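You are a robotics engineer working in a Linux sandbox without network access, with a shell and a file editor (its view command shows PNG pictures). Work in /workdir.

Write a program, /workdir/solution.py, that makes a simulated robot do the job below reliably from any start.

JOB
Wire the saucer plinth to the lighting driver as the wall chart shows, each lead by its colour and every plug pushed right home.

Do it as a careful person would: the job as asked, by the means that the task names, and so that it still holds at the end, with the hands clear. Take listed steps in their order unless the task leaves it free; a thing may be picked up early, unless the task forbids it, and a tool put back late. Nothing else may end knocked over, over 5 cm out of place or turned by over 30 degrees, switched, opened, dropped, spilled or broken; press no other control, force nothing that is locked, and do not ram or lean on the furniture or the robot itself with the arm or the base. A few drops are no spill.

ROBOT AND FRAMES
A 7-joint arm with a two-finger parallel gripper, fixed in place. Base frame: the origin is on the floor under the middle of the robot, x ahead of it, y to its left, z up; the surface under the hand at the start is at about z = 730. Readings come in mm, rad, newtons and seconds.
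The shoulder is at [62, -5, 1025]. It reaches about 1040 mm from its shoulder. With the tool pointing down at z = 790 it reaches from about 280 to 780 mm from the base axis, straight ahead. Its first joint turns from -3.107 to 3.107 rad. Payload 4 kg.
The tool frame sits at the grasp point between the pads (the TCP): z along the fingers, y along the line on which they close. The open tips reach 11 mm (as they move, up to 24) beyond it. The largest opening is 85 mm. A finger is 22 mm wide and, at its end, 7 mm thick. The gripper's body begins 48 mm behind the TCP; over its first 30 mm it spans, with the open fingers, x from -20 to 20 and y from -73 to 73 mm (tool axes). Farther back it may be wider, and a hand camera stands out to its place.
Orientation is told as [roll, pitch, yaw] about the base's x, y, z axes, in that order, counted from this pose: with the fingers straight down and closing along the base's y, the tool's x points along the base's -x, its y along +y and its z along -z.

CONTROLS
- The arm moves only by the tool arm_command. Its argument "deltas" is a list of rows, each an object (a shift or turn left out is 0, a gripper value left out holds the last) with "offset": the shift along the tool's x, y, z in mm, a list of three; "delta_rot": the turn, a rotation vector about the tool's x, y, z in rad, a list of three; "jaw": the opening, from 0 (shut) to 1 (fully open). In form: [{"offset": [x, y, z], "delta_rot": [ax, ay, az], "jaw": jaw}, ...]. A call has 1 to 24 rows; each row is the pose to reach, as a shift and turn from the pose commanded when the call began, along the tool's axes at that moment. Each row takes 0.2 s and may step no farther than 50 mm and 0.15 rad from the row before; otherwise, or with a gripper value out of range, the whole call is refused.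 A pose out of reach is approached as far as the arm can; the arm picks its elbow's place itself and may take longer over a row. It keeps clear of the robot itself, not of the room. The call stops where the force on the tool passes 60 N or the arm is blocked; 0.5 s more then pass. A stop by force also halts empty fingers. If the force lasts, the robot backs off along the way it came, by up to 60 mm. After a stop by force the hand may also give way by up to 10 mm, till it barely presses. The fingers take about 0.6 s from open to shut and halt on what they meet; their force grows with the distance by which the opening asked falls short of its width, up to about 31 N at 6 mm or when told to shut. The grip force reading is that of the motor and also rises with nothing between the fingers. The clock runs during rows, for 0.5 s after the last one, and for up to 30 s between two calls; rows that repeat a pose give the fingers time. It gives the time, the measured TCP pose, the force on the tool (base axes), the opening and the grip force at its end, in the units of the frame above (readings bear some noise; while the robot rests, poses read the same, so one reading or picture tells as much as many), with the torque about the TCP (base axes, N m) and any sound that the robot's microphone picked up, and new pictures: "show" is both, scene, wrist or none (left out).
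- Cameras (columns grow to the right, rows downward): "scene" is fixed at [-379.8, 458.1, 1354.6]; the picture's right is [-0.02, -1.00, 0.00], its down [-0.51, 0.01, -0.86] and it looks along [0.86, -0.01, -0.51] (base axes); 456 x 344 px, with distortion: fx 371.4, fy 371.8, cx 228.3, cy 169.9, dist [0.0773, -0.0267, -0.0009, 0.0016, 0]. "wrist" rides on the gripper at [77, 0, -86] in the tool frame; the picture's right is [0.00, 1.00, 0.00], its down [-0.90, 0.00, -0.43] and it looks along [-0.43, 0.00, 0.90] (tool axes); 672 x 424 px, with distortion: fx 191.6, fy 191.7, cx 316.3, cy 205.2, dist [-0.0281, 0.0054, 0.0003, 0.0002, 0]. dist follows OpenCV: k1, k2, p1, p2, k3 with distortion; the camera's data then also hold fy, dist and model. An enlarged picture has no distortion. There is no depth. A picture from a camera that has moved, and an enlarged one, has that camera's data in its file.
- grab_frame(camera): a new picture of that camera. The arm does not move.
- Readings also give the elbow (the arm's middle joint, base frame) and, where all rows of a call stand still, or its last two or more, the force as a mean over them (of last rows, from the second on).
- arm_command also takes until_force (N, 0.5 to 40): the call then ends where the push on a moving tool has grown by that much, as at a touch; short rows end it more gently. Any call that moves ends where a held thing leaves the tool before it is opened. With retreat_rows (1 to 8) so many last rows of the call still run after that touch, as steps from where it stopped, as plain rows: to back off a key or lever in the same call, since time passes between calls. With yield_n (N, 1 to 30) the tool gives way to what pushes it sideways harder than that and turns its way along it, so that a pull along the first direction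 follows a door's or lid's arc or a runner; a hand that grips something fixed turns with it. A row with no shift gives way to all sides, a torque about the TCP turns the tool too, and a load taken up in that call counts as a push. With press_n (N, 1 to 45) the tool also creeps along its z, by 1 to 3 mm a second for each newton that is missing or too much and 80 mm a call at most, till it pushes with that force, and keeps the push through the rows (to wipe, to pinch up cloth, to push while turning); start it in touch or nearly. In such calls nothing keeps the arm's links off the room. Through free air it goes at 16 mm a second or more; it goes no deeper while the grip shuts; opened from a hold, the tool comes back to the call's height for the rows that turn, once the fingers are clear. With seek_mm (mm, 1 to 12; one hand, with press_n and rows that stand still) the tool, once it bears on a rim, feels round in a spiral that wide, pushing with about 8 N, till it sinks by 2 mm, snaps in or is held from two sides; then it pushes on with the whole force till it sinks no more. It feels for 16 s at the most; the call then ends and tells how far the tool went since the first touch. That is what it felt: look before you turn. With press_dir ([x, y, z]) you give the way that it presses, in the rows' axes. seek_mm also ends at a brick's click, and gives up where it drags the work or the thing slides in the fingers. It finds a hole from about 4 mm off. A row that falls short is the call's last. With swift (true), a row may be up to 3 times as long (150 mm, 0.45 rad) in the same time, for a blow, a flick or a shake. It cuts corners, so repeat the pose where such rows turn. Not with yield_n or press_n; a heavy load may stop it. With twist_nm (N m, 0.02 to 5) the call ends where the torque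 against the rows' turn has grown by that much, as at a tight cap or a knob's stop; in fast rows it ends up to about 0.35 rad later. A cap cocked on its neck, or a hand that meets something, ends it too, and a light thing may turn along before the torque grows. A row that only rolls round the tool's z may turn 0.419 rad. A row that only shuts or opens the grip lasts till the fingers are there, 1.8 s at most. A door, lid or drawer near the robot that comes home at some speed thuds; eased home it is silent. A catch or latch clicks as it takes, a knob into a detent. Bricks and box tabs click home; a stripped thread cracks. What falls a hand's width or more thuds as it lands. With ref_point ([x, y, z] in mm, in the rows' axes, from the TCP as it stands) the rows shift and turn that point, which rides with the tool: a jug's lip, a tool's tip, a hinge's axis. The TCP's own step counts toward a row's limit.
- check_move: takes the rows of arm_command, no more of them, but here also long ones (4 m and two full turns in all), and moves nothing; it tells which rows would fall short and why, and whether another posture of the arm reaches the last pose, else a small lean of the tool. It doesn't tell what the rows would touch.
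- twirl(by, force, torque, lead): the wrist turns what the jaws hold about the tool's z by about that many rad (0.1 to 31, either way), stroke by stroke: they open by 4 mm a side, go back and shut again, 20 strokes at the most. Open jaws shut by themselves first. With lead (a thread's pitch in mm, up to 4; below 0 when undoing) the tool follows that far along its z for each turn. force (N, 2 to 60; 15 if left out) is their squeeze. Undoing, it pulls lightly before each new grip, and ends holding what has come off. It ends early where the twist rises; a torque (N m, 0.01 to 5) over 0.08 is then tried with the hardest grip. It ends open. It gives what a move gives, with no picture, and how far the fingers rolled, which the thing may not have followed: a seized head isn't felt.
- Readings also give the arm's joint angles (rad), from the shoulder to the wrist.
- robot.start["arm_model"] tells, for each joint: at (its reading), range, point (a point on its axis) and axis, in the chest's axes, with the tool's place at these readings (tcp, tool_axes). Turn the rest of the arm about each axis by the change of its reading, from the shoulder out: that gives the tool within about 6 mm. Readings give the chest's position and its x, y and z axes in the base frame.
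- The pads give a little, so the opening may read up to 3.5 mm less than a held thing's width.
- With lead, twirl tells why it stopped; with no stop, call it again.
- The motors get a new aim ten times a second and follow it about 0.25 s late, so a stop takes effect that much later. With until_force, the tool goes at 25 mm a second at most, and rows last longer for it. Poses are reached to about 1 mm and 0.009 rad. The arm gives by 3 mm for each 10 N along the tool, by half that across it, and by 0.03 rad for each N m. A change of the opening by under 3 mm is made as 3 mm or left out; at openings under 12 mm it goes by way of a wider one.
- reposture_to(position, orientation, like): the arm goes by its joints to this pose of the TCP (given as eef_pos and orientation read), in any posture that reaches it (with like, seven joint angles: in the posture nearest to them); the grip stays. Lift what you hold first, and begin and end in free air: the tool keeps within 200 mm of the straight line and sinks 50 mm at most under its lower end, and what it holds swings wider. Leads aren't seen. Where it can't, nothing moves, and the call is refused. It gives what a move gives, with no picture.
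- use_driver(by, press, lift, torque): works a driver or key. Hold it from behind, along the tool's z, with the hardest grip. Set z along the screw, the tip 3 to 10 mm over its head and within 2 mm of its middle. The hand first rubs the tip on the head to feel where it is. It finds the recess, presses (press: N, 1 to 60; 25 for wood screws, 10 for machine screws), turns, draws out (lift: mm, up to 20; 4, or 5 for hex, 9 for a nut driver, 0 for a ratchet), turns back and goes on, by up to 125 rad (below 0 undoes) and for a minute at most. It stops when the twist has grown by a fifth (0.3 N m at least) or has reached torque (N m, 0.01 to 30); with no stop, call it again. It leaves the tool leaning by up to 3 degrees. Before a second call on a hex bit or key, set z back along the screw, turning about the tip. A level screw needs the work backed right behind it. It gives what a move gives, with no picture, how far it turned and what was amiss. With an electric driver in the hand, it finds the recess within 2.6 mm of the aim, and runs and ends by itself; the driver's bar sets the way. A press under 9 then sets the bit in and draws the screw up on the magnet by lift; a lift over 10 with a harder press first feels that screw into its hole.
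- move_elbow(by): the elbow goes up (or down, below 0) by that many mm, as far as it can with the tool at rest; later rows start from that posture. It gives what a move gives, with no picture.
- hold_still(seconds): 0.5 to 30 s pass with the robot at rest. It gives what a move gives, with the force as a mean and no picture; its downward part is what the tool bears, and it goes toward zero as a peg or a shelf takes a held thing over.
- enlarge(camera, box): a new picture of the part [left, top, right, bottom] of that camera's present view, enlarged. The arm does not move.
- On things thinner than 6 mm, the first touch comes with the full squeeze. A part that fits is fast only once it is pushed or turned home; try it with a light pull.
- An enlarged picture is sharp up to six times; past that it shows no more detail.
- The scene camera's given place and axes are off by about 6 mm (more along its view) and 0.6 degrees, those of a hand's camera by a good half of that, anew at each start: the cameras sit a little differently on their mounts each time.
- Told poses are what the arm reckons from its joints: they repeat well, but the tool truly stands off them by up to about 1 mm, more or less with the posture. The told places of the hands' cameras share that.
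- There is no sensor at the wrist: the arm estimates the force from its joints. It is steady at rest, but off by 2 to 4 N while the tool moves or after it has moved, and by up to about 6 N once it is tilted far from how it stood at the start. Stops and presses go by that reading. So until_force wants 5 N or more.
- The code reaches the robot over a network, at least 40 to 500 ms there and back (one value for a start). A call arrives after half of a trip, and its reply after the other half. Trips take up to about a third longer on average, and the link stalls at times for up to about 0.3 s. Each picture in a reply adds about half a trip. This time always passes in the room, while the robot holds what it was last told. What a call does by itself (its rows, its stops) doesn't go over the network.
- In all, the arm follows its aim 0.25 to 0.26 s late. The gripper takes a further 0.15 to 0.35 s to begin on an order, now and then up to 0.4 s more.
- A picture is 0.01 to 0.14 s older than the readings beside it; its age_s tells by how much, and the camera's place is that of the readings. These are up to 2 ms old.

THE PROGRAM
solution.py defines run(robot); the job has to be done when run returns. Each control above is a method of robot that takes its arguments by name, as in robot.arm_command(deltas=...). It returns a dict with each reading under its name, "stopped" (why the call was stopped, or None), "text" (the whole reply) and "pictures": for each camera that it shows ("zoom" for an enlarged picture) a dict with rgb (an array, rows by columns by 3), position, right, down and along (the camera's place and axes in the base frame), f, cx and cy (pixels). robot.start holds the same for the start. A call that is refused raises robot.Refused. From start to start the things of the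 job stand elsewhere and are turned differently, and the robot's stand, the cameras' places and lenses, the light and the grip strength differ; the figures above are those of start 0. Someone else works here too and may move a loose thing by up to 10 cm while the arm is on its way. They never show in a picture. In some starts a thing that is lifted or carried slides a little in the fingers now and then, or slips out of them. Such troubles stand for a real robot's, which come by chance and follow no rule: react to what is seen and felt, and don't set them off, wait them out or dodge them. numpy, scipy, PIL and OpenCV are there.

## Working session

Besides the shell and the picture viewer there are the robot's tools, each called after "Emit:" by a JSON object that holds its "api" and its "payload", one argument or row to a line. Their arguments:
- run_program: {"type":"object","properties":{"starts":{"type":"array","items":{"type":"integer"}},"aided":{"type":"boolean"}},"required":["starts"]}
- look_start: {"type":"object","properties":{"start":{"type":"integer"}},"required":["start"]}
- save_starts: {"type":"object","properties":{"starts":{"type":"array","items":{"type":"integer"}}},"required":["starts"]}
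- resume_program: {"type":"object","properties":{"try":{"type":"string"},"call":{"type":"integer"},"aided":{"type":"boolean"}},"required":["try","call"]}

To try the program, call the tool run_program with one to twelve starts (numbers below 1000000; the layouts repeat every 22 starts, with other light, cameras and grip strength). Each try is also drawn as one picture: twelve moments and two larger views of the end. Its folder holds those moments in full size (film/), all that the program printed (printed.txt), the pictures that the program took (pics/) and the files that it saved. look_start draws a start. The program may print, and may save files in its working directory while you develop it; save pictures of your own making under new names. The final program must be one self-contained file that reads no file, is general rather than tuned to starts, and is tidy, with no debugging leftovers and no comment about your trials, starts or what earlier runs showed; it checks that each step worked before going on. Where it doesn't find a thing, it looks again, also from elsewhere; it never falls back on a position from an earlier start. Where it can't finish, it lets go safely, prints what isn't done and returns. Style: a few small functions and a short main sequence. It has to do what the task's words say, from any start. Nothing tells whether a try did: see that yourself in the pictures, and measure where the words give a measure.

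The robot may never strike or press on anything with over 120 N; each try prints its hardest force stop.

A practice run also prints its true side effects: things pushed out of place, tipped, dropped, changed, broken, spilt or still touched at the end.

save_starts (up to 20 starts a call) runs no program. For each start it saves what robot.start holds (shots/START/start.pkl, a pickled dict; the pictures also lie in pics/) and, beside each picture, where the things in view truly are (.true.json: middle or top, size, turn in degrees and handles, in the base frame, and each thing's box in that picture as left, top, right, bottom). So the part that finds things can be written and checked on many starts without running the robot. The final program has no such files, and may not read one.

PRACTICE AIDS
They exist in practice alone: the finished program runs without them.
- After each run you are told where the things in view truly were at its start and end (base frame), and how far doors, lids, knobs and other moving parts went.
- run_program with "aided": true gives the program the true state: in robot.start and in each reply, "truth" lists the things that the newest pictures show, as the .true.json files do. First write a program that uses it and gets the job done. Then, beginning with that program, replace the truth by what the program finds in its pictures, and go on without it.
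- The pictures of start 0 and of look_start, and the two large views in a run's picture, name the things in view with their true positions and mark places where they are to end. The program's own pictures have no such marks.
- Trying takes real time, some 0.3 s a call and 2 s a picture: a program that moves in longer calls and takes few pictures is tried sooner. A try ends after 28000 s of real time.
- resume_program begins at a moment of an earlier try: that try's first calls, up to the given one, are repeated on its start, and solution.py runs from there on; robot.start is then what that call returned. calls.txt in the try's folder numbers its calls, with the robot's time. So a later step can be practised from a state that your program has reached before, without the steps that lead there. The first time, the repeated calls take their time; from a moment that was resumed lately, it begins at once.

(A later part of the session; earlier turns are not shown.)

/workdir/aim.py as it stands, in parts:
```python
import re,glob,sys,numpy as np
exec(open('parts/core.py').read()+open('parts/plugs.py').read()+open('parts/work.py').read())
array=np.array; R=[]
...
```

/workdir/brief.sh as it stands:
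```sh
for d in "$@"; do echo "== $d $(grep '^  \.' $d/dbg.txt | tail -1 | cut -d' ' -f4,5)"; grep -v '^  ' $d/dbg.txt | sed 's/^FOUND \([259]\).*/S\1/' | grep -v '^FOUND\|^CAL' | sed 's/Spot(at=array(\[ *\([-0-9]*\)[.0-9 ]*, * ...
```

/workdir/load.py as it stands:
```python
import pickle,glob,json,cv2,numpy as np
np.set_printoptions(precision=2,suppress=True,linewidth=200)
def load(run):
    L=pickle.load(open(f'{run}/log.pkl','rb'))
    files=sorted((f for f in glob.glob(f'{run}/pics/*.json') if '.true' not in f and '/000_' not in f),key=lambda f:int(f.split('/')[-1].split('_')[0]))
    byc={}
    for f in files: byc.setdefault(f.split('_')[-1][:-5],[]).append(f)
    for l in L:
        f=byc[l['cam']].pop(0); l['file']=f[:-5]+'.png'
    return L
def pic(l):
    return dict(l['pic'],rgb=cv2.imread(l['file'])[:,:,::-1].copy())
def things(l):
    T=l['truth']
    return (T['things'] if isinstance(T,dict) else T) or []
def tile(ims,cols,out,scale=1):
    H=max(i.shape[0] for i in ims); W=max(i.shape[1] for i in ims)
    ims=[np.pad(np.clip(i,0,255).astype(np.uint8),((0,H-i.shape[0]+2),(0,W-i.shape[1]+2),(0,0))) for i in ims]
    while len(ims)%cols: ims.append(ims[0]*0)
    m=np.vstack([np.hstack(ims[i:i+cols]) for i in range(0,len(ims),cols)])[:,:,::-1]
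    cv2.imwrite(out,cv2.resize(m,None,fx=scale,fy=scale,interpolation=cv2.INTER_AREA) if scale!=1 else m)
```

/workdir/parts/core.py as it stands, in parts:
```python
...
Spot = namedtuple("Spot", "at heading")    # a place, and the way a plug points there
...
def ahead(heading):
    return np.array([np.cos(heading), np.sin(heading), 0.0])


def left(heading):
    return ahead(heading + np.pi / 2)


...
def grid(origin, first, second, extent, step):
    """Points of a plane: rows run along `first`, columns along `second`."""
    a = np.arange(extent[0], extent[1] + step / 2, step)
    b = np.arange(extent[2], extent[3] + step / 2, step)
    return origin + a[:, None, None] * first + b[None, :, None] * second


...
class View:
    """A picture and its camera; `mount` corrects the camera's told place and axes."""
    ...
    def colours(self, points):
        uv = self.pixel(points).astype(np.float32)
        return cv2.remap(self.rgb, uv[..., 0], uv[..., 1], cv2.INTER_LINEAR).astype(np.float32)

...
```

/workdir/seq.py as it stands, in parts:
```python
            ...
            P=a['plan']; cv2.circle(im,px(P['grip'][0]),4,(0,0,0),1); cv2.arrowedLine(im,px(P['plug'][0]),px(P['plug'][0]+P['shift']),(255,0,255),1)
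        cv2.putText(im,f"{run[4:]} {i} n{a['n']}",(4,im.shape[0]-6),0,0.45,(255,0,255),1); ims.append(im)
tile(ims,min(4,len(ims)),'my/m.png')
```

View /workdir/my/m.png

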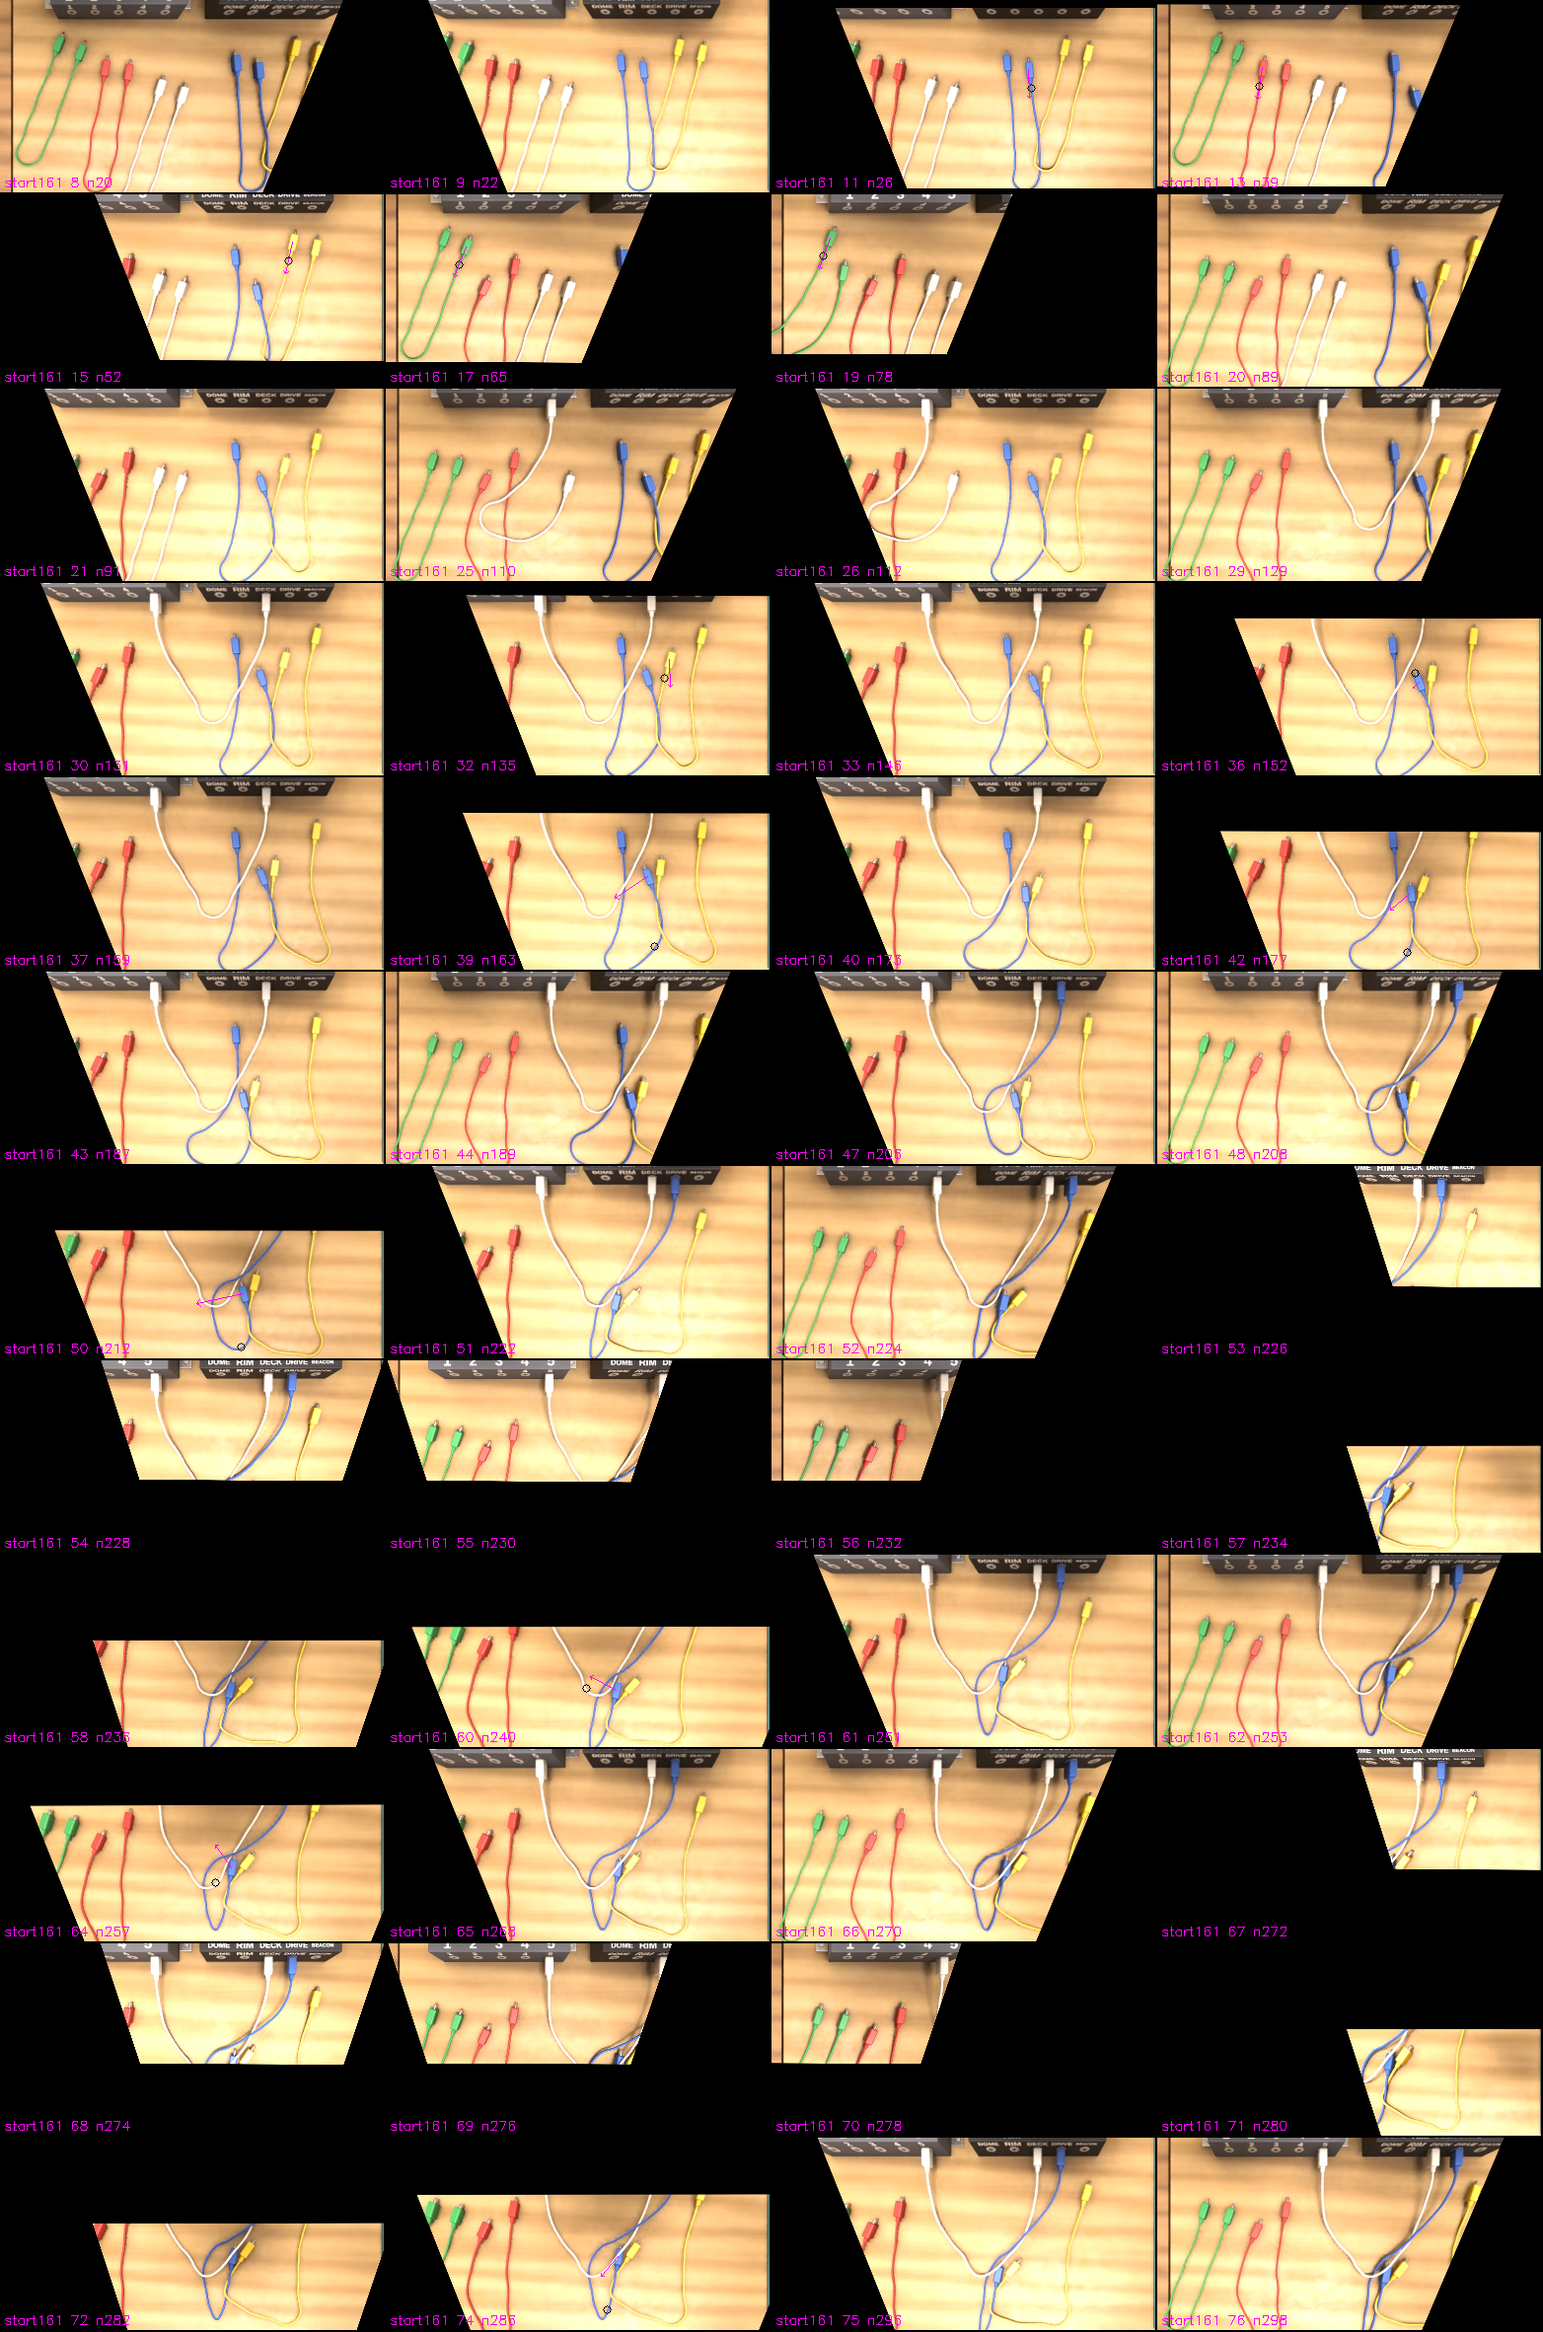

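Emit:
{"api": "run_program", "payload": {
  "starts": [227,249,271,293,315,239,240]
}}

```text
start 227: the program ran to its end; ended at 1728 s after 869 calls; force stops 0; side effects: none; picture: runs/027_start227/film.png
truly, at the start (base frame, mm): green lead middle [398.0, 471.0, 733.0]; green plug middle [519.0, 444.0, 736.0], turned -111.0 degrees; green plug middle [505.0, 407.0, 736.0], turned -111.0 degrees; red lead middle [354.0, 366.0, 733.0]; red plug middle [478.0, 364.0, 736.0], turned -100.0 degrees; red plug middle [471.0, 325.0, 736.0], turned -100.0 degrees; white lead middle [321.0, 290.0, 732.0]; white plug middle [444.0, 271.0, 736.0], turned -108.0 degrees; white plug middle [432.0, 233.0, 736.0], turned -108.0 degrees; blue lead middle [358.0, 110.0, 733.0]; blue plug middle [487.0, 140.0, 736.0], turned -84.0 degrees; blue plug middle [474.0, 102.0, 736.0], turned -84.0 degrees; yellow lead middle [389.0, 53.0, 733.0]; yellow plug middle [512.0, 41.0, 736.0], turned -103.0 degrees; yellow plug middle [503.0, 2.0, 736.0], turned -103.0 degrees; crew cabin middle [440.0, 623.0, 775.0], turned -90.0 degrees
truly, at the end (base frame, mm): green lead middle [456.0, 163.0, 743.0]; green plug middle [551.0, 305.0, 755.0], turned -89.0 degrees; green plug middle [551.0, 12.0, 755.0], turned -91.0 degrees; red lead middle [473.0, 259.0, 749.0]; red plug middle [551.0, 419.0, 756.0], turned -89.0 degrees; red plug middle [551.0, 125.0, 756.0], turned -90.0 degrees; white lead middle [453.0, 197.0, 738.0]; white plug middle [551.0, 267.0, 756.0], turned -90.0 degrees; white plug middle [551.0, 87.0, 756.0], turned -90.0 degrees; blue lead middle [476.0, 224.0, 747.0]; blue plug middle [551.0, 50.0, 756.0], turned -91.0 degrees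; blue plug middle [551.0, 381.0, 756.0], turned 90.0 degrees; yellow lead middle [438.0, 257.0, 739.0]; yellow plug middle [551.0, 343.0, 755.0], turned -90.0 degrees; yellow plug middle [551.0, 163.0, 756.0], turned -90.0 degrees
All five leads are wired and every plug is home.

start 249: the program ran to its end; ended at 859 s after 504 calls; force stops 0; side effects: none; picture: runs/027_start249/film.png
truly, at the start (base frame, mm): green lead middle [398.0, 471.0, 733.0]; green plug middle [520.0, 444.0, 736.0], turned -112.0 degrees; green plug middle [505.0, 407.0, 736.0], turned -111.0 degrees; red lead middle [354.0, 366.0, 733.0]; red plug middle [478.0, 364.0, 736.0], turned -100.0 degrees; red plug middle [471.0, 325.0, 736.0], turned -100.0 degrees; white lead middle [321.0, 290.0, 732.0]; white plug middle [444.0, 270.0, 736.0], turned -108.0 degrees; white plug middle [432.0, 232.0, 736.0], turned -108.0 degrees; blue lead middle [358.0, 110.0, 733.0]; blue plug middle [487.0, 140.0, 736.0], turned -84.0 degrees; blue plug middle [474.0, 102.0, 736.0], turned -84.0 degrees; yellow lead middle [389.0, 53.0, 733.0]; yellow plug middle [512.0, 41.0, 736.0], turned -103.0 degrees; yellow plug middle [503.0, 2.0, 736.0], turned -103.0 degrees; rover middle [260.0, 623.0, 746.0], turned -82.0 degrees
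truly, at the end (base frame, mm): green lead middle [456.0, 158.0, 745.0]; green plug middle [551.0, 305.0, 756.0], turned -89.0 degrees; green plug middle [551.0, 11.0, 756.0], turned -90.0 degrees; red lead middle [458.0, 273.0, 742.0]; red plug middle [551.0, 419.0, 756.0], turned -89.0 degrees; red plug middle [551.0, 125.0, 756.0], turned -90.0 degrees; white lead middle [442.0, 186.0, 742.0]; white plug middle [551.0, 267.0, 756.0], turned -89.0 degrees; white plug middle [551.0, 87.0, 756.0], turned -90.0 degrees; blue lead middle [467.0, 208.0, 742.0]; blue plug middle [551.0, 380.0, 756.0], turned -88.0 degrees; blue plug middle [551.0, 50.0, 756.0], turned -92.0 degrees; yellow lead middle [436.0, 251.0, 743.0]; yellow plug middle [551.0, 343.0, 756.0], turned -89.0 degrees; yellow plug middle [551.0, 163.0, 756.0], turned -90.0 degrees
All five leads are wired and every plug is home.

start 271: the program ran to its end; ended at 754 s after 362 calls; force stops 0; side effects: none; picture: runs/027_start271/film.png
truly, at the start (base frame, mm): green lead middle [398.0, 471.0, 733.0]; green plug middle [520.0, 444.0, 736.0], turned -112.0 degrees; green plug middle [505.0, 407.0, 736.0], turned -111.0 degrees; red lead middle [354.0, 366.0, 733.0]; red plug middle [478.0, 364.0, 736.0], turned -100.0 degrees; red plug middle [471.0, 325.0, 736.0], turned -100.0 degrees; white lead middle [321.0, 290.0, 732.0]; white plug middle [444.0, 270.0, 736.0], turned -108.0 degrees; white plug middle [432.0, 232.0, 736.0], turned -108.0 degrees; blue lead middle [358.0, 110.0, 733.0]; blue plug middle [487.0, 140.0, 736.0], turned -84.0 degrees; blue plug middle [474.0, 102.0, 736.0], turned -84.0 degrees; yellow lead middle [389.0, 53.0, 733.0]; yellow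 plug middle [512.0, 41.0, 736.0], turned -103.0 degrees; yellow plug middle [503.0, 2.0, 736.0], turned -103.0 degrees; crew cabin middle [440.0, 623.0, 775.0], turned -90.0 degrees
truly, at the end (base frame, mm): green lead middle [457.0, 158.0, 745.0]; green plug middle [551.0, 305.0, 756.0], turned -90.0 degrees; green plug middle [551.0, 11.0, 756.0], turned -91.0 degrees; red lead middle [463.0, 266.0, 744.0]; red plug middle [551.0, 418.0, 756.0], turned -88.0 degrees; red plug middle [551.0, 125.0, 756.0], turned -91.0 degrees; white lead middle [439.0, 184.0, 739.0]; white plug middle [551.0, 267.0, 756.0], turned -90.0 degrees; white plug middle [551.0, 87.0, 756.0], turned -90.0 degrees; blue lead middle [478.0, 206.0, 742.0]; blue plug middle [551.0, 381.0, 757.0], turned -90.0 degrees; blue plug middle [551.0, 49.0, 756.0], turned -91.0 degrees; yellow lead middle [436.0, 253.0, 742.0]; yellow plug middle [551.0, 343.0, 756.0], turned -90.0 degrees; yellow plug middle [551.0, 163.0, 755.0], turned -90.0 degrees
All five leads are wired and every plug is home.

start 293: the program ran to its end; ended at 762 s after 381 calls; force stops 0; side effects: none; picture: runs/027_start293/film.png
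truly, at the start (base frame, mm): green lead middle [398.0, 471.0, 733.0]; green plug middle [520.0, 444.0, 736.0], turned -112.0 degrees; green plug middle [505.0, 407.0, 736.0], turned -111.0 degrees; red lead middle [354.0, 366.0, 733.0]; red plug middle [478.0, 364.0, 736.0], turned -100.0 degrees; red plug middle [471.0, 325.0, 736.0], turned -100.0 degrees; white lead middle [321.0, 290.0, 732.0]; white plug middle [444.0, 270.0, 736.0], turned -108.0 degrees; white plug middle [432.0, 232.0, 736.0], turned -108.0 degrees; blue lead middle [358.0, 110.0, 733.0]; blue plug middle [487.0, 140.0, 736.0], turned -84.0 degrees; blue plug middle [474.0, 102.0, 736.0], turned -84.0 degrees; yellow lead middle [389.0, 53.0, 733.0]; yellow plug middle [512.0, 41.0, 736.0], turned -103.0 degrees; yellow plug middle [503.0, 2.0, 736.0], turned -103.0 degrees; rover middle [260.0, 623.0, 746.0], turned -82.0 degrees
truly, at the end (base frame, mm): green lead middle [457.0, 158.0, 745.0]; green plug middle [551.0, 305.0, 757.0], turned -90.0 degrees; green plug middle [551.0, 11.0, 756.0], turned -90.0 degrees; red lead middle [462.0, 266.0, 743.0]; red plug middle [551.0, 418.0, 756.0], turned -88.0 degrees; red plug middle [551.0, 125.0, 756.0], turned -91.0 degrees; white lead middle [438.0, 172.0, 739.0]; white plug middle [551.0, 267.0, 756.0], turned -90.0 degrees; white plug middle [551.0, 87.0, 756.0], turned -91.0 degrees; blue lead middle [482.0, 206.0, 739.0]; blue plug middle [551.0, 381.0, 757.0], turned -90.0 degrees; blue plug middle [551.0, 49.0, 756.0], turned -90.0 degrees; yellow lead middle [436.0, 250.0, 742.0]; yellow plug middle [551.0, 342.0, 756.0], turned -88.0 degrees; yellow plug middle [551.0, 163.0, 756.0], turned -90.0 degrees
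All five leads are wired and every plug is home.

start 315: the program ran to its end; ended at 896 s after 461 calls; force stops 0; side effects: none; picture: runs/027_start315/film.png
truly, at the start (base frame, mm): green lead middle [398.0, 471.0, 733.0]; green plug middle [519.0, 444.0, 736.0], turned -111.0 degrees; green plug middle [505.0, 407.0, 736.0], turned -111.0 degrees; red lead middle [354.0, 366.0, 733.0]; red plug middle [478.0, 364.0, 736.0], turned -100.0 degrees; red plug middle [471.0, 325.0, 736.0], turned -100.0 degrees; white lead middle [321.0, 290.0, 732.0]; white plug middle [444.0, 271.0, 736.0], turned -108.0 degrees; white plug middle [432.0, 233.0, 736.0], turned -108.0 degrees; blue lead middle [358.0, 110.0, 733.0]; blue plug middle [487.0, 140.0, 736.0], turned -84.0 degrees; blue plug middle [474.0, 102.0, 736.0], turned -84.0 degrees; yellow lead middle [389.0, 53.0, 733.0]; yellow plug middle [512.0, 41.0, 736.0], turned -103.0 degrees; yellow plug middle [503.0, 2.0, 736.0], turned -103.0 degrees; rover middle [260.0, 623.0, 746.0], turned -82.0 degrees
truly, at the end (base frame, mm): green lead middle [455.0, 161.0, 743.0]; green plug middle [551.0, 305.0, 755.0], turned -90.0 degrees; green plug middle [551.0, 12.0, 756.0], turned -91.0 degrees; red lead middle [475.0, 262.0, 745.0]; red plug middle [551.0, 419.0, 756.0], turned -88.0 degrees; red plug middle [551.0, 125.0, 756.0], turned -90.0 degrees; white lead middle [442.0, 191.0, 741.0]; white plug middle [551.0, 267.0, 755.0], turned -90.0 degrees; white plug middle [551.0, 87.0, 756.0], turned -90.0 degrees; blue lead middle [483.0, 197.0, 746.0]; blue plug middle [550.0, 381.0, 757.0], turned -89.0 degrees; blue plug middle [551.0, 49.0, 756.0], turned -90.0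 degrees; yellow lead middle [443.0, 231.0, 741.0]; yellow plug middle [551.0, 343.0, 756.0], turned -90.0 degrees; yellow plug middle [551.0, 163.0, 756.0], turned -90.0 degrees
All five leads are wired and every plug is home.

start 239: the program ran to its end; ended at 961 s after 524 calls; force stops 0; side effects: none; picture: runs/027_start239/film.png
truly, at the start (base frame, mm): green lead middle [375.0, 404.0, 733.0]; green plug middle [494.0, 363.0, 736.0], turned -128.0 degrees; green plug middle [470.0, 331.0, 736.0], turned -128.0 degrees; red lead middle [355.0, 183.0, 733.0]; red plug middle [454.0, 257.0, 736.0], turned -65.0 degrees; red plug middle [474.0, 223.0, 736.0], turned -65.0 degrees; white lead middle [311.0, 153.0, 734.0]; white plug middle [431.0, 152.0, 737.0], turned -100.0 degrees; white plug middle [433.0, 112.0, 736.0], turned -100.0 degrees; blue lead middle [341.0, -12.0, 732.0]; blue plug middle [444.0, 57.0, 736.0], turned -65.0 degrees; blue plug middle [461.0, 21.0, 736.0], turned -65.0 degrees; yellow lead middle [450.0, -108.0, 732.0]; yellow plug middle [570.0, -142.0, 736.0], turned -115.0 degrees; yellow plug middle [553.0, -178.0, 736.0], turned -115.0 degrees
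truly, at the end (base frame, mm): green lead middle [457.0, 57.0, 746.0]; green plug middle [551.0, 205.0, 756.0], turned -90.0 degrees; green plug middle [551.0, -89.0, 756.0], turned -91.0 degrees; red lead middle [459.0, 165.0, 741.0]; red plug middle [551.0, 319.0, 756.0], turned -90.0 degrees; red plug middle [551.0, 25.0, 756.0], turned -90.0 degrees; white lead middle [443.0, 57.0, 742.0]; white plug middle [551.0, 167.0, 756.0], turned -90.0 degrees; white plug middle [551.0, -13.0, 756.0], turned -90.0 degrees; blue lead middle [483.0, 105.0, 743.0]; blue plug middle [551.0, 281.0, 756.0], turned -89.0 degrees; blue plug middle [551.0, -51.0, 756.0], turned -90.0 degrees; yellow lead middle [437.0, 149.0, 741.0]; yellow plug middle [551.0, 243.0, 756.0], turned -89.0 degrees; yellow plug middle [551.0, 63.0, 756.0], turned -90.0 degrees
All five leads are wired and every plug is home.

start 240: the program ran to its end; ended at 617 s after 355 calls; force stops 0; side effects: none; picture: runs/027_start240/film.png
truly, at the start (base frame, mm): green lead middle [29.0, 516.0, 734.0]; green plug middle [80.0, 632.0, 736.0], turned -27.0 degrees; green plug middle [107.0, 608.0, 736.0], turned -29.0 degrees; red lead middle [74.0, 495.0, 733.0]; red plug middle [153.0, 593.0, 736.0], turned -44.0 degrees; red plug middle [179.0, 563.0, 736.0], turned -47.0 degrees; white lead middle [168.0, 400.0, 732.0]; white plug middle [237.0, 504.0, 736.0], turned -43.0 degrees; white plug middle [266.0, 476.0, 736.0], turned -43.0 degrees; blue lead middle [182.0, 314.0, 732.0]; blue plug middle [278.0, 394.0, 736.0], turned -59.0 degrees; blue plug middle [298.0, 360.0, 736.0], turned -59.0 degrees; yellow lead middle [293.0, 288.0, 732.0]; yellow plug middle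 [372.0, 384.0, 736.0], turned -49.0 degrees; yellow plug middle [399.0, 354.0, 736.0], turned -49.0 degrees; spacer middle [484.0, 187.0, 743.0], turned -45.0 degrees
truly, at the end (base frame, mm): green lead middle [282.0, 434.0, 746.0]; green plug middle [244.0, 605.0, 757.0], turned -45.0 degrees; green plug middle [453.0, 398.0, 756.0], turned -45.0 degrees; red lead middle [210.0, 515.0, 743.0]; red plug middle [164.0, 686.0, 756.0], turned -44.0 degrees; red plug middle [372.0, 478.0, 756.0], turned -45.0 degrees; white lead middle [258.0, 432.0, 740.0]; white plug middle [272.0, 578.0, 756.0], turned -45.0 degrees; white plug middle [399.0, 451.0, 756.0], turned -45.0 degrees; blue lead middle [265.0, 492.0, 740.0]; blue plug middle [191.0, 659.0, 756.0], turned -45.0 degrees; blue plug middle [426.0, 424.0, 756.0], turned -46.0 degrees; yellow lead middle [203.0, 485.0, 742.0]; yellow plug middle [218.0, 632.0, 756.0], turned -43.0 degrees; yellow plug middle [345.0, 505.0, 756.0], turned -45.0 degrees
All five leads are wired and every plug is home.
```

```bash
cd /workdir; sh brief.sh runs/027_start227 runs/027_start315 | cut -c1-3000; python - <<'E'
from load import *
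exec(open('parts/core.py').read())
ims=[]
for run in ('027_start227','027_start315','024_start161'):
    L=load('runs/'+run); O=[l for l in L if l['tag']=='check' and l['cam']=='zoom'][-2:]
    for e,a in enumerate(O):
        b=Spot(*a['hand']['boxes'][e]); F=np.array([-ahead(b.heading),-left(b.heading)])
        im=np.ascontiguousarray(View(pic(a),a['hand']['mount']).colours(grid(b.at,*F,(-12,65,-100,100),0.3)).astype(np.uint8))
        cv2.putText(im,run,(4,im.shape[0]-6),0,0.5,(255,0,255),1); ims.append(im)
tile(ims,2,'my/m.png')
E
```

```text
== runs/027_start227 868 1727.4
ORDER wbryg|b h0.1 0.89 33.2|CLEAR draw 57 @ 33 by 49|w5.9|r h-0.1 0.9 33.7|CLEAR draw 57 @ 33 by 55|w5.9|y h-0.2 0.92 34.2|CLEAR draw 57 @ 33 by 55|w5.9|g h-0.3 0.9 34.4|CLEAR draw 57 @ 33 by 55|w5.9|g h-0.3 0.9 39.5|CLEAR draw 57 @ 33 by 55|w5.9|w h-0.3 0.89 35.1|w h-0.3 0.89 33.4|P -0.8; w h-0.2 0.89 68.1|P 1.5?|PP -2.1; ORDER bryg|y h-0.3 0.92 40.2|CLEAR draw 50 @ 33 by 47|w5.9|g h-0.3 0.9 36.6|CLEAR draw 57 @ 33 by 56|w6.4|b h0.0 0.9 37.6|b h0.3 0.9 15.3|CLEAR nose 47 55 26 @ 12 by 13|TAUT|w13.2|b h0.3 0.9 13.0|CLEAR draw 47 37 14 @ 127 by 69|w2.4|b h0.1 0.9 10.2|CLEAR draw 50 46 23 @ 101 by 42|w2.4|b h0.0 0.9 37.3|P -1.4; b h0.2 0.9 10.2|CLEAR draw 51 38 36 @ 89 by 70|w1.5|b h0.0 0.9 10.6|CLEAR aside 52 26 50 @ 52 by 50|w2.0|b h0.0 0.9 10.4|CLEAR draw 51 30 51 @ 92 by 55|w2.9|b h-0.1 0.9 10.2|CLEAR aside 43 28 46 @ 74 by 40|w2.4|b h0.3 0.89 12.4|CLEAR aside 21 29 46 @ 69 by 50|w2.9|b h0.1 0.89 10.8|CLEAR nose 26 30 30 @ 8 by 49|LANDED [ 0.61  0.1  10.8 ]|w20.0|b h0.1 0.89 12.0|CLEAR aside 25 18 51 @ 31 by 49|w2.9|b h0.0 0.9 9.7|CLEAR nose 27 24 25 @ 8 by 48|LANDED [ 0.11  0.18 11.9 ]|w19.6|ORDER yrg|r h-0.1 0.92 45.5|CLEAR draw 57 @ 33 by 55|w6.4|y h-0.3 0.92 51.0|y h-0.3 0.92 17.4|CLEAR aside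 48 38 48 @ 57 by 47|w2.0|y h-0.3 0.93 19.6|P 0.5; y h-1.1 0.92 33.4|P 0.2; ORDER rg|r h-0.0 0.92 34.8|r h-0.1 0.91 38.5|P 0.2; r h-0.5 0.9 17.6|CLEAR draw 57 26 50 @ 33 by 55|w5.9|S2|S5|r h-0.9 0.86 25.6|P -0.1; ORDER g|g h-0.4 0.9 61.1|g h-0.8 0.86 12.0|CLEAR draw 56 56 52 @ 38 by 60|w2.4|g h-0.4 0.9 37.1|P 4.8?|PP -0.5; S2|g h1.2 0.77 0.0|CLEAR aside 41 28 52 @ 31 by 42|w2.0|g h1.2 0.89 19.8|P -0.6
GAPS r0.2 b-41.0! y0.5 g0.5 w0.2 r1.0 b-0.0 y1.0 g0.5 w-0.3|REPRESS blue 0|REPRESS red 1|P -0.5?|PP -1.7?|REPRESS yellow 1|P -0.1?|PP -1.6?|S2|S5|S9|ORDER b|S2|S5|S9|b h-2.3 0.55 1.8|CLEAR aside 13 13 51 @ 29 by 44|w2.0|b h-0.5 0.84 7.8|CLEAR draw 4 -11 5 @ 45 by 104|w2.0|b h0.0 0.86 47.6|b h0.0 0.85 48.0|CLEAR nose 57 56 -3 @ 8 by 15|w18.0|b h0.0 0.87 39.3|b h0.0 0.88 40.2|CLEAR draw 57 55 -3 @ 33 by 55|w6.4|b h0.2 0.89 64.0|b h0.3 0.87 64.1|CLEAR nose 57 56 -3 @ 8 by 15|w18.0|b h0.2 0.88 60.4|b h0.2 0.88 58.8|CLEAR draw 57 55 -3 @ 33 by 47|w6.4|b h0.4 0.9 72.0|b h0.5 0.9 72.3|CLEAR draw 57 48 -3 @ 33 by 24|w5.9
GAPS r0.5 b-44.2! y0.5 g0.5 w0.2 r0.5 b0.2 y0.5 g0.8 w0.0|REPRESS blue 0|ORDER b|b h0.2 0.89 54.2|b h0.3 0.87 54.4|CLEAR draw 57 56 -3 @ 33 by 15|w5.9|b h0.0 0.9 44.5|b h0.0 0.84 45.9|CLEAR nose 56 56 -3 @ 8 by 15|w17.6|b h-0.1 0.86 38.6|P -0.2
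GAPS r0.5 b-0.0 y0.7 g0.5 w0.5 r0.5 b0.5 y0.7 g0.7 w-0.0|
== runs/027_start315 460 895.1
ORDER wbryg|b h0.1 0.88 33.3|CLEAR draw 57 @ 33 by 50|w6.0|r h-0.1 0.92 33.5|CLEAR draw 57 @ 33 by 55|w6.0|y h-0.2 0.92 34.1|CLEAR draw 57 @ 33 by 55|w5.6|g h-0.3 0.91 34.0|CLEAR draw 57 @ 33 by 55|w2.4|g h-0.3 0.91 40.0|CLEAR draw 57 @ 33 by 55|w6.0|w h-0.3 0.89 35.0|w h-0.3 0.89 33.9|P -0.4; w h-0.2 0.89 67.2|P 0.5; ORDER bryg|b h0.0 0.9 38.4|b h0.2 0.89 23.1|P -0.3; b h0.0 0.9 38.3|P -0.9; ORDER ryg|r h-0.1 0.86 9.3|CLEAR draw 57 13 52 @ 33 by 55|w6.0|r h-0.1 0.92 38.7|P 0.8; r h-0.6 0.92 43.1|P -1.9; ORDER yg|y h-0.2 0.92 53.9|y h-0.8 0.94 14.6|CLEAR aside 44 31 46 @ 36 by 39|w2.4|HOOKED [476.9  38.3 800.2] [1.8, 0.3, -2.9]|y h-0.3 0.95 8.8|CLEAR aside -7 -11 42 @ 45 by 27|TAUT|w2.4|S2|S5|S9|y h-0.3 0.56 2.1|CLEAR aside -12 -11 42 @ 39 by 36|TAUT|w2.4|y h-0.5 0.91 14.0|CLEAR draw 26 -11 -8 @ 197 by 92|w0.0|y h-0.4 0.92 11.9|CLEAR draw 41 -11 -4 @ 192 by 76|w2.0|y h-0.0 0.86 8.2|CLEAR nose 44 42 42 @ 12 by 53|w13.2|y h-0.5 0.91 18.0|P 4.5?|PP -6.4; y h-1.2 0.92 57.1|P -0.3; ORDER g|g h-0.4 0.9 36.4|g h-0.3 0.9 31.9|P -0.3; g h1.1 0.88 15.3|CLEAR nose 42 55 51 @ 16 by 24|w13.2|g h1.3 0.88 13.6|CLEAR aside 3 55 52 @ 29 by 48|w1.6|g h1.3 0.88 53.6|P -0.2
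GAPS r0.3 b0.0 y0.2 g0.2 w0.5 r0.5 b0.5 y0.5 g-0.0 w1.0|REPRESS white 1|P -1.2?|PP -5.1?
GAPS r0.5 b0.5 y0.5 g0.5 w0.5 r0.5 b0.5 y0.5 g-0.0 w0.5|
```

View /workdir/my/m.png

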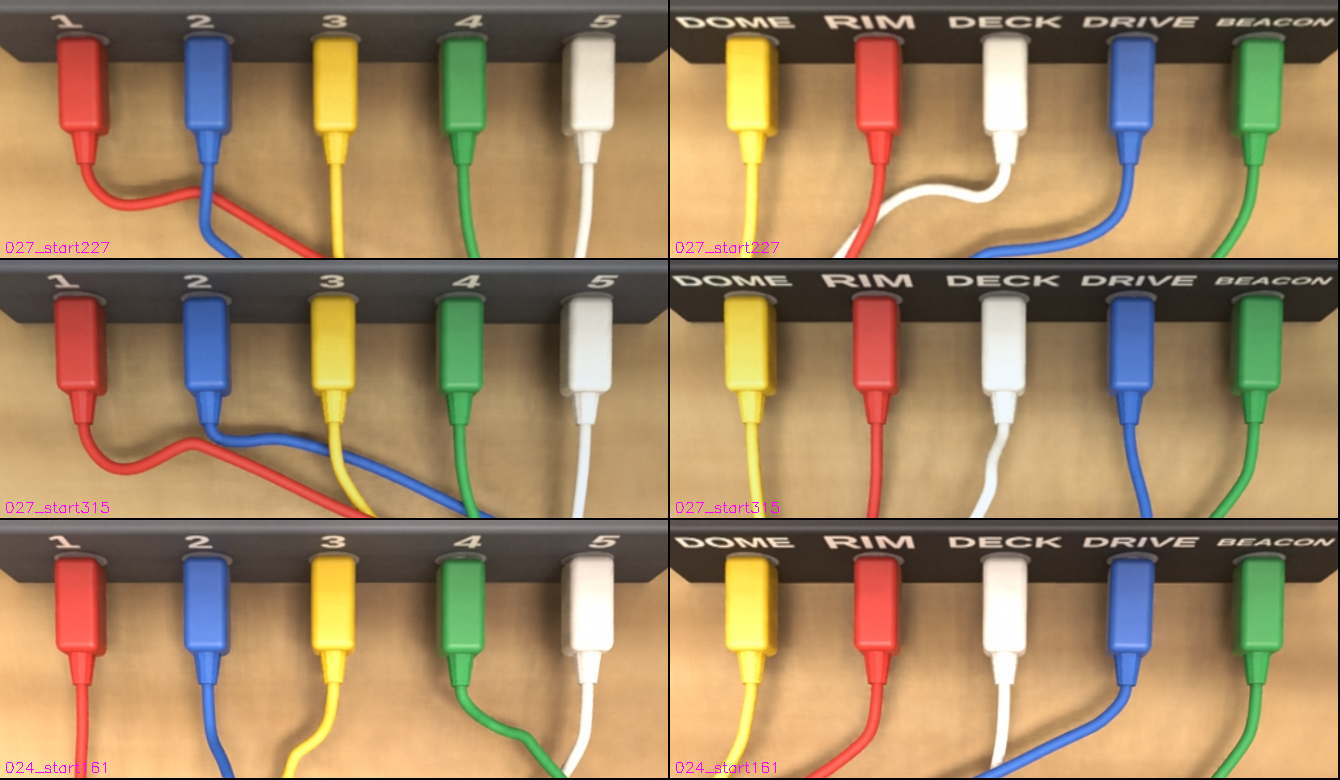

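```bash
cd /workdir && sh brief.sh runs/027_start249 runs/027_start271 runs/027_start293 runs/027_start239 | sed 's/^ORDER wbryg.*ORDER bryg/.. ORDER bryg/' | cut -c1-1500; grep -h -o ' w 1[4-9]\.[0-9] [0-9.]*' runs/02[467]_*/dbg.txt | awk '$3>15{print $2}' | sort | uniq -c | tr '\n' ' '
```

```text
== runs/027_start249 503 858.6
.. ORDER bryg|b h0.0 0.9 38.0|b h0.2 0.9 21.2|P 1.2; b h0.0 0.9 38.9|P -0.7; ORDER ryg|r h-0.1 0.83 8.2|CLEAR draw 57 17 52 @ 33 by 55|w6.3|r h-0.1 0.89 35.3|P -1.5; r h-0.6 0.88 40.5|P 4.5?|PP 1.5?|P 6.6?|PP 1.1?|P 3.1?|PP -3.1?|LAID|r h-0.6 0.93 32.1|P -0.3; ORDER yg|y h-0.3 0.92 52.8|y h-0.7 0.92 16.0|CLEAR draw 44 -11 5 @ 161 by 94|w3.0|y h0.1 0.91 13.1|CLEAR nose 54 55 46 @ 12 by 15|TAUT|w13.3|y h0.1 0.94 16.0|CLEAR aside 52 48 48 @ 45 by 25|TAUT|w1.5|y h0.1 0.93 15.3|CLEAR draw 52 48 39 @ 78 by 100|w1.9|S2|S5|y h0.1 0.91 12.8|CLEAR aside 57 14 52 @ 32 by 49|w1.5|S2|S5|y h0.1 0.92 44.5|P -0.2; y h-1.2 0.91 56.7|P -1.9; ORDER g|g h-0.2 0.9 35.7|g h-0.3 0.9 33.6|P 0.3; g h1.4 0.88 10.9|CLEAR nose 41 55 52 @ 16 by 27|w13.3|g h1.5 0.89 23.1|P 1.8
GAPS r0.0 b0.0 y0.5 g0.0 w0.5 r1.3 b0.5 y0.8 g0.8 w1.5|REPRESS red 1|P -0.6?|PP -4.3?|REPRESS white 1|P -0.9?|PP -2.3?
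GAPS r1.3 b1.0 y1.5 g1.5 w2.0 r0.5 b0.8 y0.8 g0.8 w0.5|REPRESS yellow 0|P 0.2?|PP -3.7?|REPRESS green 0|P 0.2?|PP -3.2?|REPRESS white 0|P -0.2?|PP -1.7?
GAPS r0.5 b0.3 y0.8 g0.5 w0.5 r0.3 b0.3 y0.3 g0.5 w0.0|
== runs/027_start271 361 753.4
.. ORDER bryg|b h0.0 0.9 38.0|b h0.3 0.89 25.1|P -1.5; b h0.0 0.89 37.8|P 0.3; ORDER ryg|r h-0.1 0.86 8.4|CLEAR draw 57 19 52 @ 33 by 55|w6.0|r h-0.1 0.92 36.9|P -0.1; r h-0.7 0.91 41.6|P 0.2; ORDER yg|y h-0.2 0.92 53.5|y h-0.4 0.92 8.7|CLEAR draw 50 -11 29 @ 97 by 101|w2.8|y h-0.0 0.92 13.5|CLEAR aside 57 23 51 @ 33 by 49|w2.4|y h-0.0 0.92 26.3|P 3.4?|PP -2.1; y h-1.1 0.91 37.8|P -0.2; ORDER g|g h-0.4 0.9 37.2|g h-0.3 0.9 36.8|P -1.0; g h1.3 0.89 8.7|CLEAR aside 43 42 51 @ 33 by 40|w1.5|g h1.4 0.88 33.7|P -0.5
GAPS r0.2 b0.0 y0.2 g0.0 w0.5 r0.0 b0.0 y0.5 g0.0 w1.0|REPRESS white 1|P -1.5?|PP -2.3?
GAPS r0.2 b0.0 y0.2 g0.0 w0.5 r0.0 b-0.2 y0.5 g0.0 w-0.2|
== runs/027_start293 380 761.1
.. ORDER bryg|b h0.0 0.9 38.0|b h0.2 0.9 23.0|P 0.2; b h0.0 0.9 37.8|P -1.1; ORDER ryg|r h-0.1 0.85 8.8|CLEAR draw 57 20 52 @ 33 by 55|w5.9|r h-0.1 0.92 38.8|P -0.8; r h-0.5 0.91 46.0|P -1.1; ORDER yg|y h-0.2 0.92 53.8|y h-0.7 0.87 6.0|CLEAR draw 44 -11 24 @ 156 by 98|w2.8|y h0.0 0.89 10.9|CLEAR aside 52 24 52 @ 30 by 50|w1.7|y h0.0 0.89 10.6|CLEAR draw 52 32 44 @ 78 by 88|w1.7|S2|S5|y h0.0 0.92 16.6|P 0.2; y h-0.9 0.92 68.3|P 1.3; ORDER g|g h-0.3 0.9 35.5|g h-0.3 0.91 36.2|P 3.9?|PP -1.2; g h1.3 0.89 8.8|CLEAR aside 42 42 51 @ 33 by 42|w1.7|g h1.5 0.89 25.9|P -1.1
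GAPS r0.2 b-0.5 y0.2 g-0.5 w-0.0 r0.5 b0.0 y0.5 g0.0 w0.3|
== runs/027_start239 520 960.5
ORDER wbrgy|g h-0.6 0.9 34.3|CLEAR draw 57 @ 33 by 55|w2.4|w h-0.1 0.89 34.3|w h-0.1 0.89 33.4|P 0.1; w h0.0 0.88 45.5|P 0.1; ORDER bryg|b h0.4 0.88 23.0|b h0.4 0.78 6.0|CLEAR draw 57 46 52 @ 33 by 56|w5.9|b h0.5 0.89 38.9|P 2.9?|PP -2.1; b h0.4 0.89 23.8|P -1.6; S2|ORDER ryg|S2|r h0.9 0.9 33.6|r h0.9 0.76 0.5|CLEAR draw 44 1 43 @ 167 by 100|TAUT|w1.9|S2|r h0.7 0.72 9.5|CLEAR aside 40 28 50 @ 38 by 34|w1.6|r h1.1 0.83 9.9|CLEAR draw 40 30 -3 @ 197 by 100|w1.6|r h1.3 0.82 11.4|CLEAR aside 45 29 46 @ 76 by 42|w1.1|S2|S5|r h1.2 0.82 9.2|CLEAR aside 48 26 51 @ 37 by 50|w1.9|r h1.3 0.79 9.3|CLEAR draw 48 24 50 @ 113 by 100|w2.4|r h1.3 0.91 15.1|P 1.4; r h0.2 0.91 8.6|CLEAR draw 52 31 50 @ 82 by 94|w2.7|r h0.5 0.81 16.6|CLEAR aside 57 21 52 @ 35 by 50|w2.4|r h1.1 0.9 23.0|CLEAR nose 57 56 53 @ 8 by 51|w12.7|r h1.1 0.9 29.8|P 0.1; ORDER yg|y h-0.4 0.92 33.0|y h-0.4 0.92 8.0|CLEAR draw 56 49 -3 @ 38 by 87|w2.4|y h-0.2 0.92 52.5|P -0.1; y h-1.0 0.91 39.0|P 0.6; ORDER g|g h-0.5 0.9 26.8|g h-0.2 0.91 31.8|P 0.3; S2|g h1.1 0.77 0.0|CLEAR aside -4 8 48 @ 35 by 20|TAUT|w1.1|S2|g h1.1 0.76 0.0|CLEAR draw 40 21 41 @ 117 by 100|w1.6|g h1.3 0.89 8.0|CLEAR nose 37 51 50 @ 16 by 27|w13.2|g h1.2 0.89 21.9|P -0.6
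GAPS r1.2 b0.5 y0.5 g0.5 w1.0 r0.5 b0.0 y0.5 g0.3 w0.5|REPRESS red 0|P -0.7?|PP -2.0?|REPRESS white 0|P 0.5?|PP -2.1?
GAPS r0.5 b0.0 y0.5 g0.0 w0.0 r0.5 b0.0 y0.5 g0.3 w0.5|
      4 17.6      10 18.0       5 18.5 
```

```bash
cd /workdir && python - <<'E'
from load import *
exec(open('parts/core.py').read())
L=load('runs/027_start227'); O=[(i,l) for i,l in enumerate(L) if l['tag']=='near' and l['cam']=='zoom'][-14:]
ims=[]
for i,a in O[1::2]+O[-1:]:
    im=cv2.resize(pic(a)['rgb'],(380,240)); cv2.putText(im,f"{i} n{a['n']}",(4,230),0,0.5,(255,0,255),1); ims.append(im)
tile(ims,4,'my/m.png')
E
grep -n ' w 1[78]\.[0-9] ' runs/027_start227/dbg.txt | awk '{print $3}' | tr '\n' ' '
```

```text
667 679 680 681 682 692 717 729 730 731 732 742 767 804 829 841 842 843 844 
```

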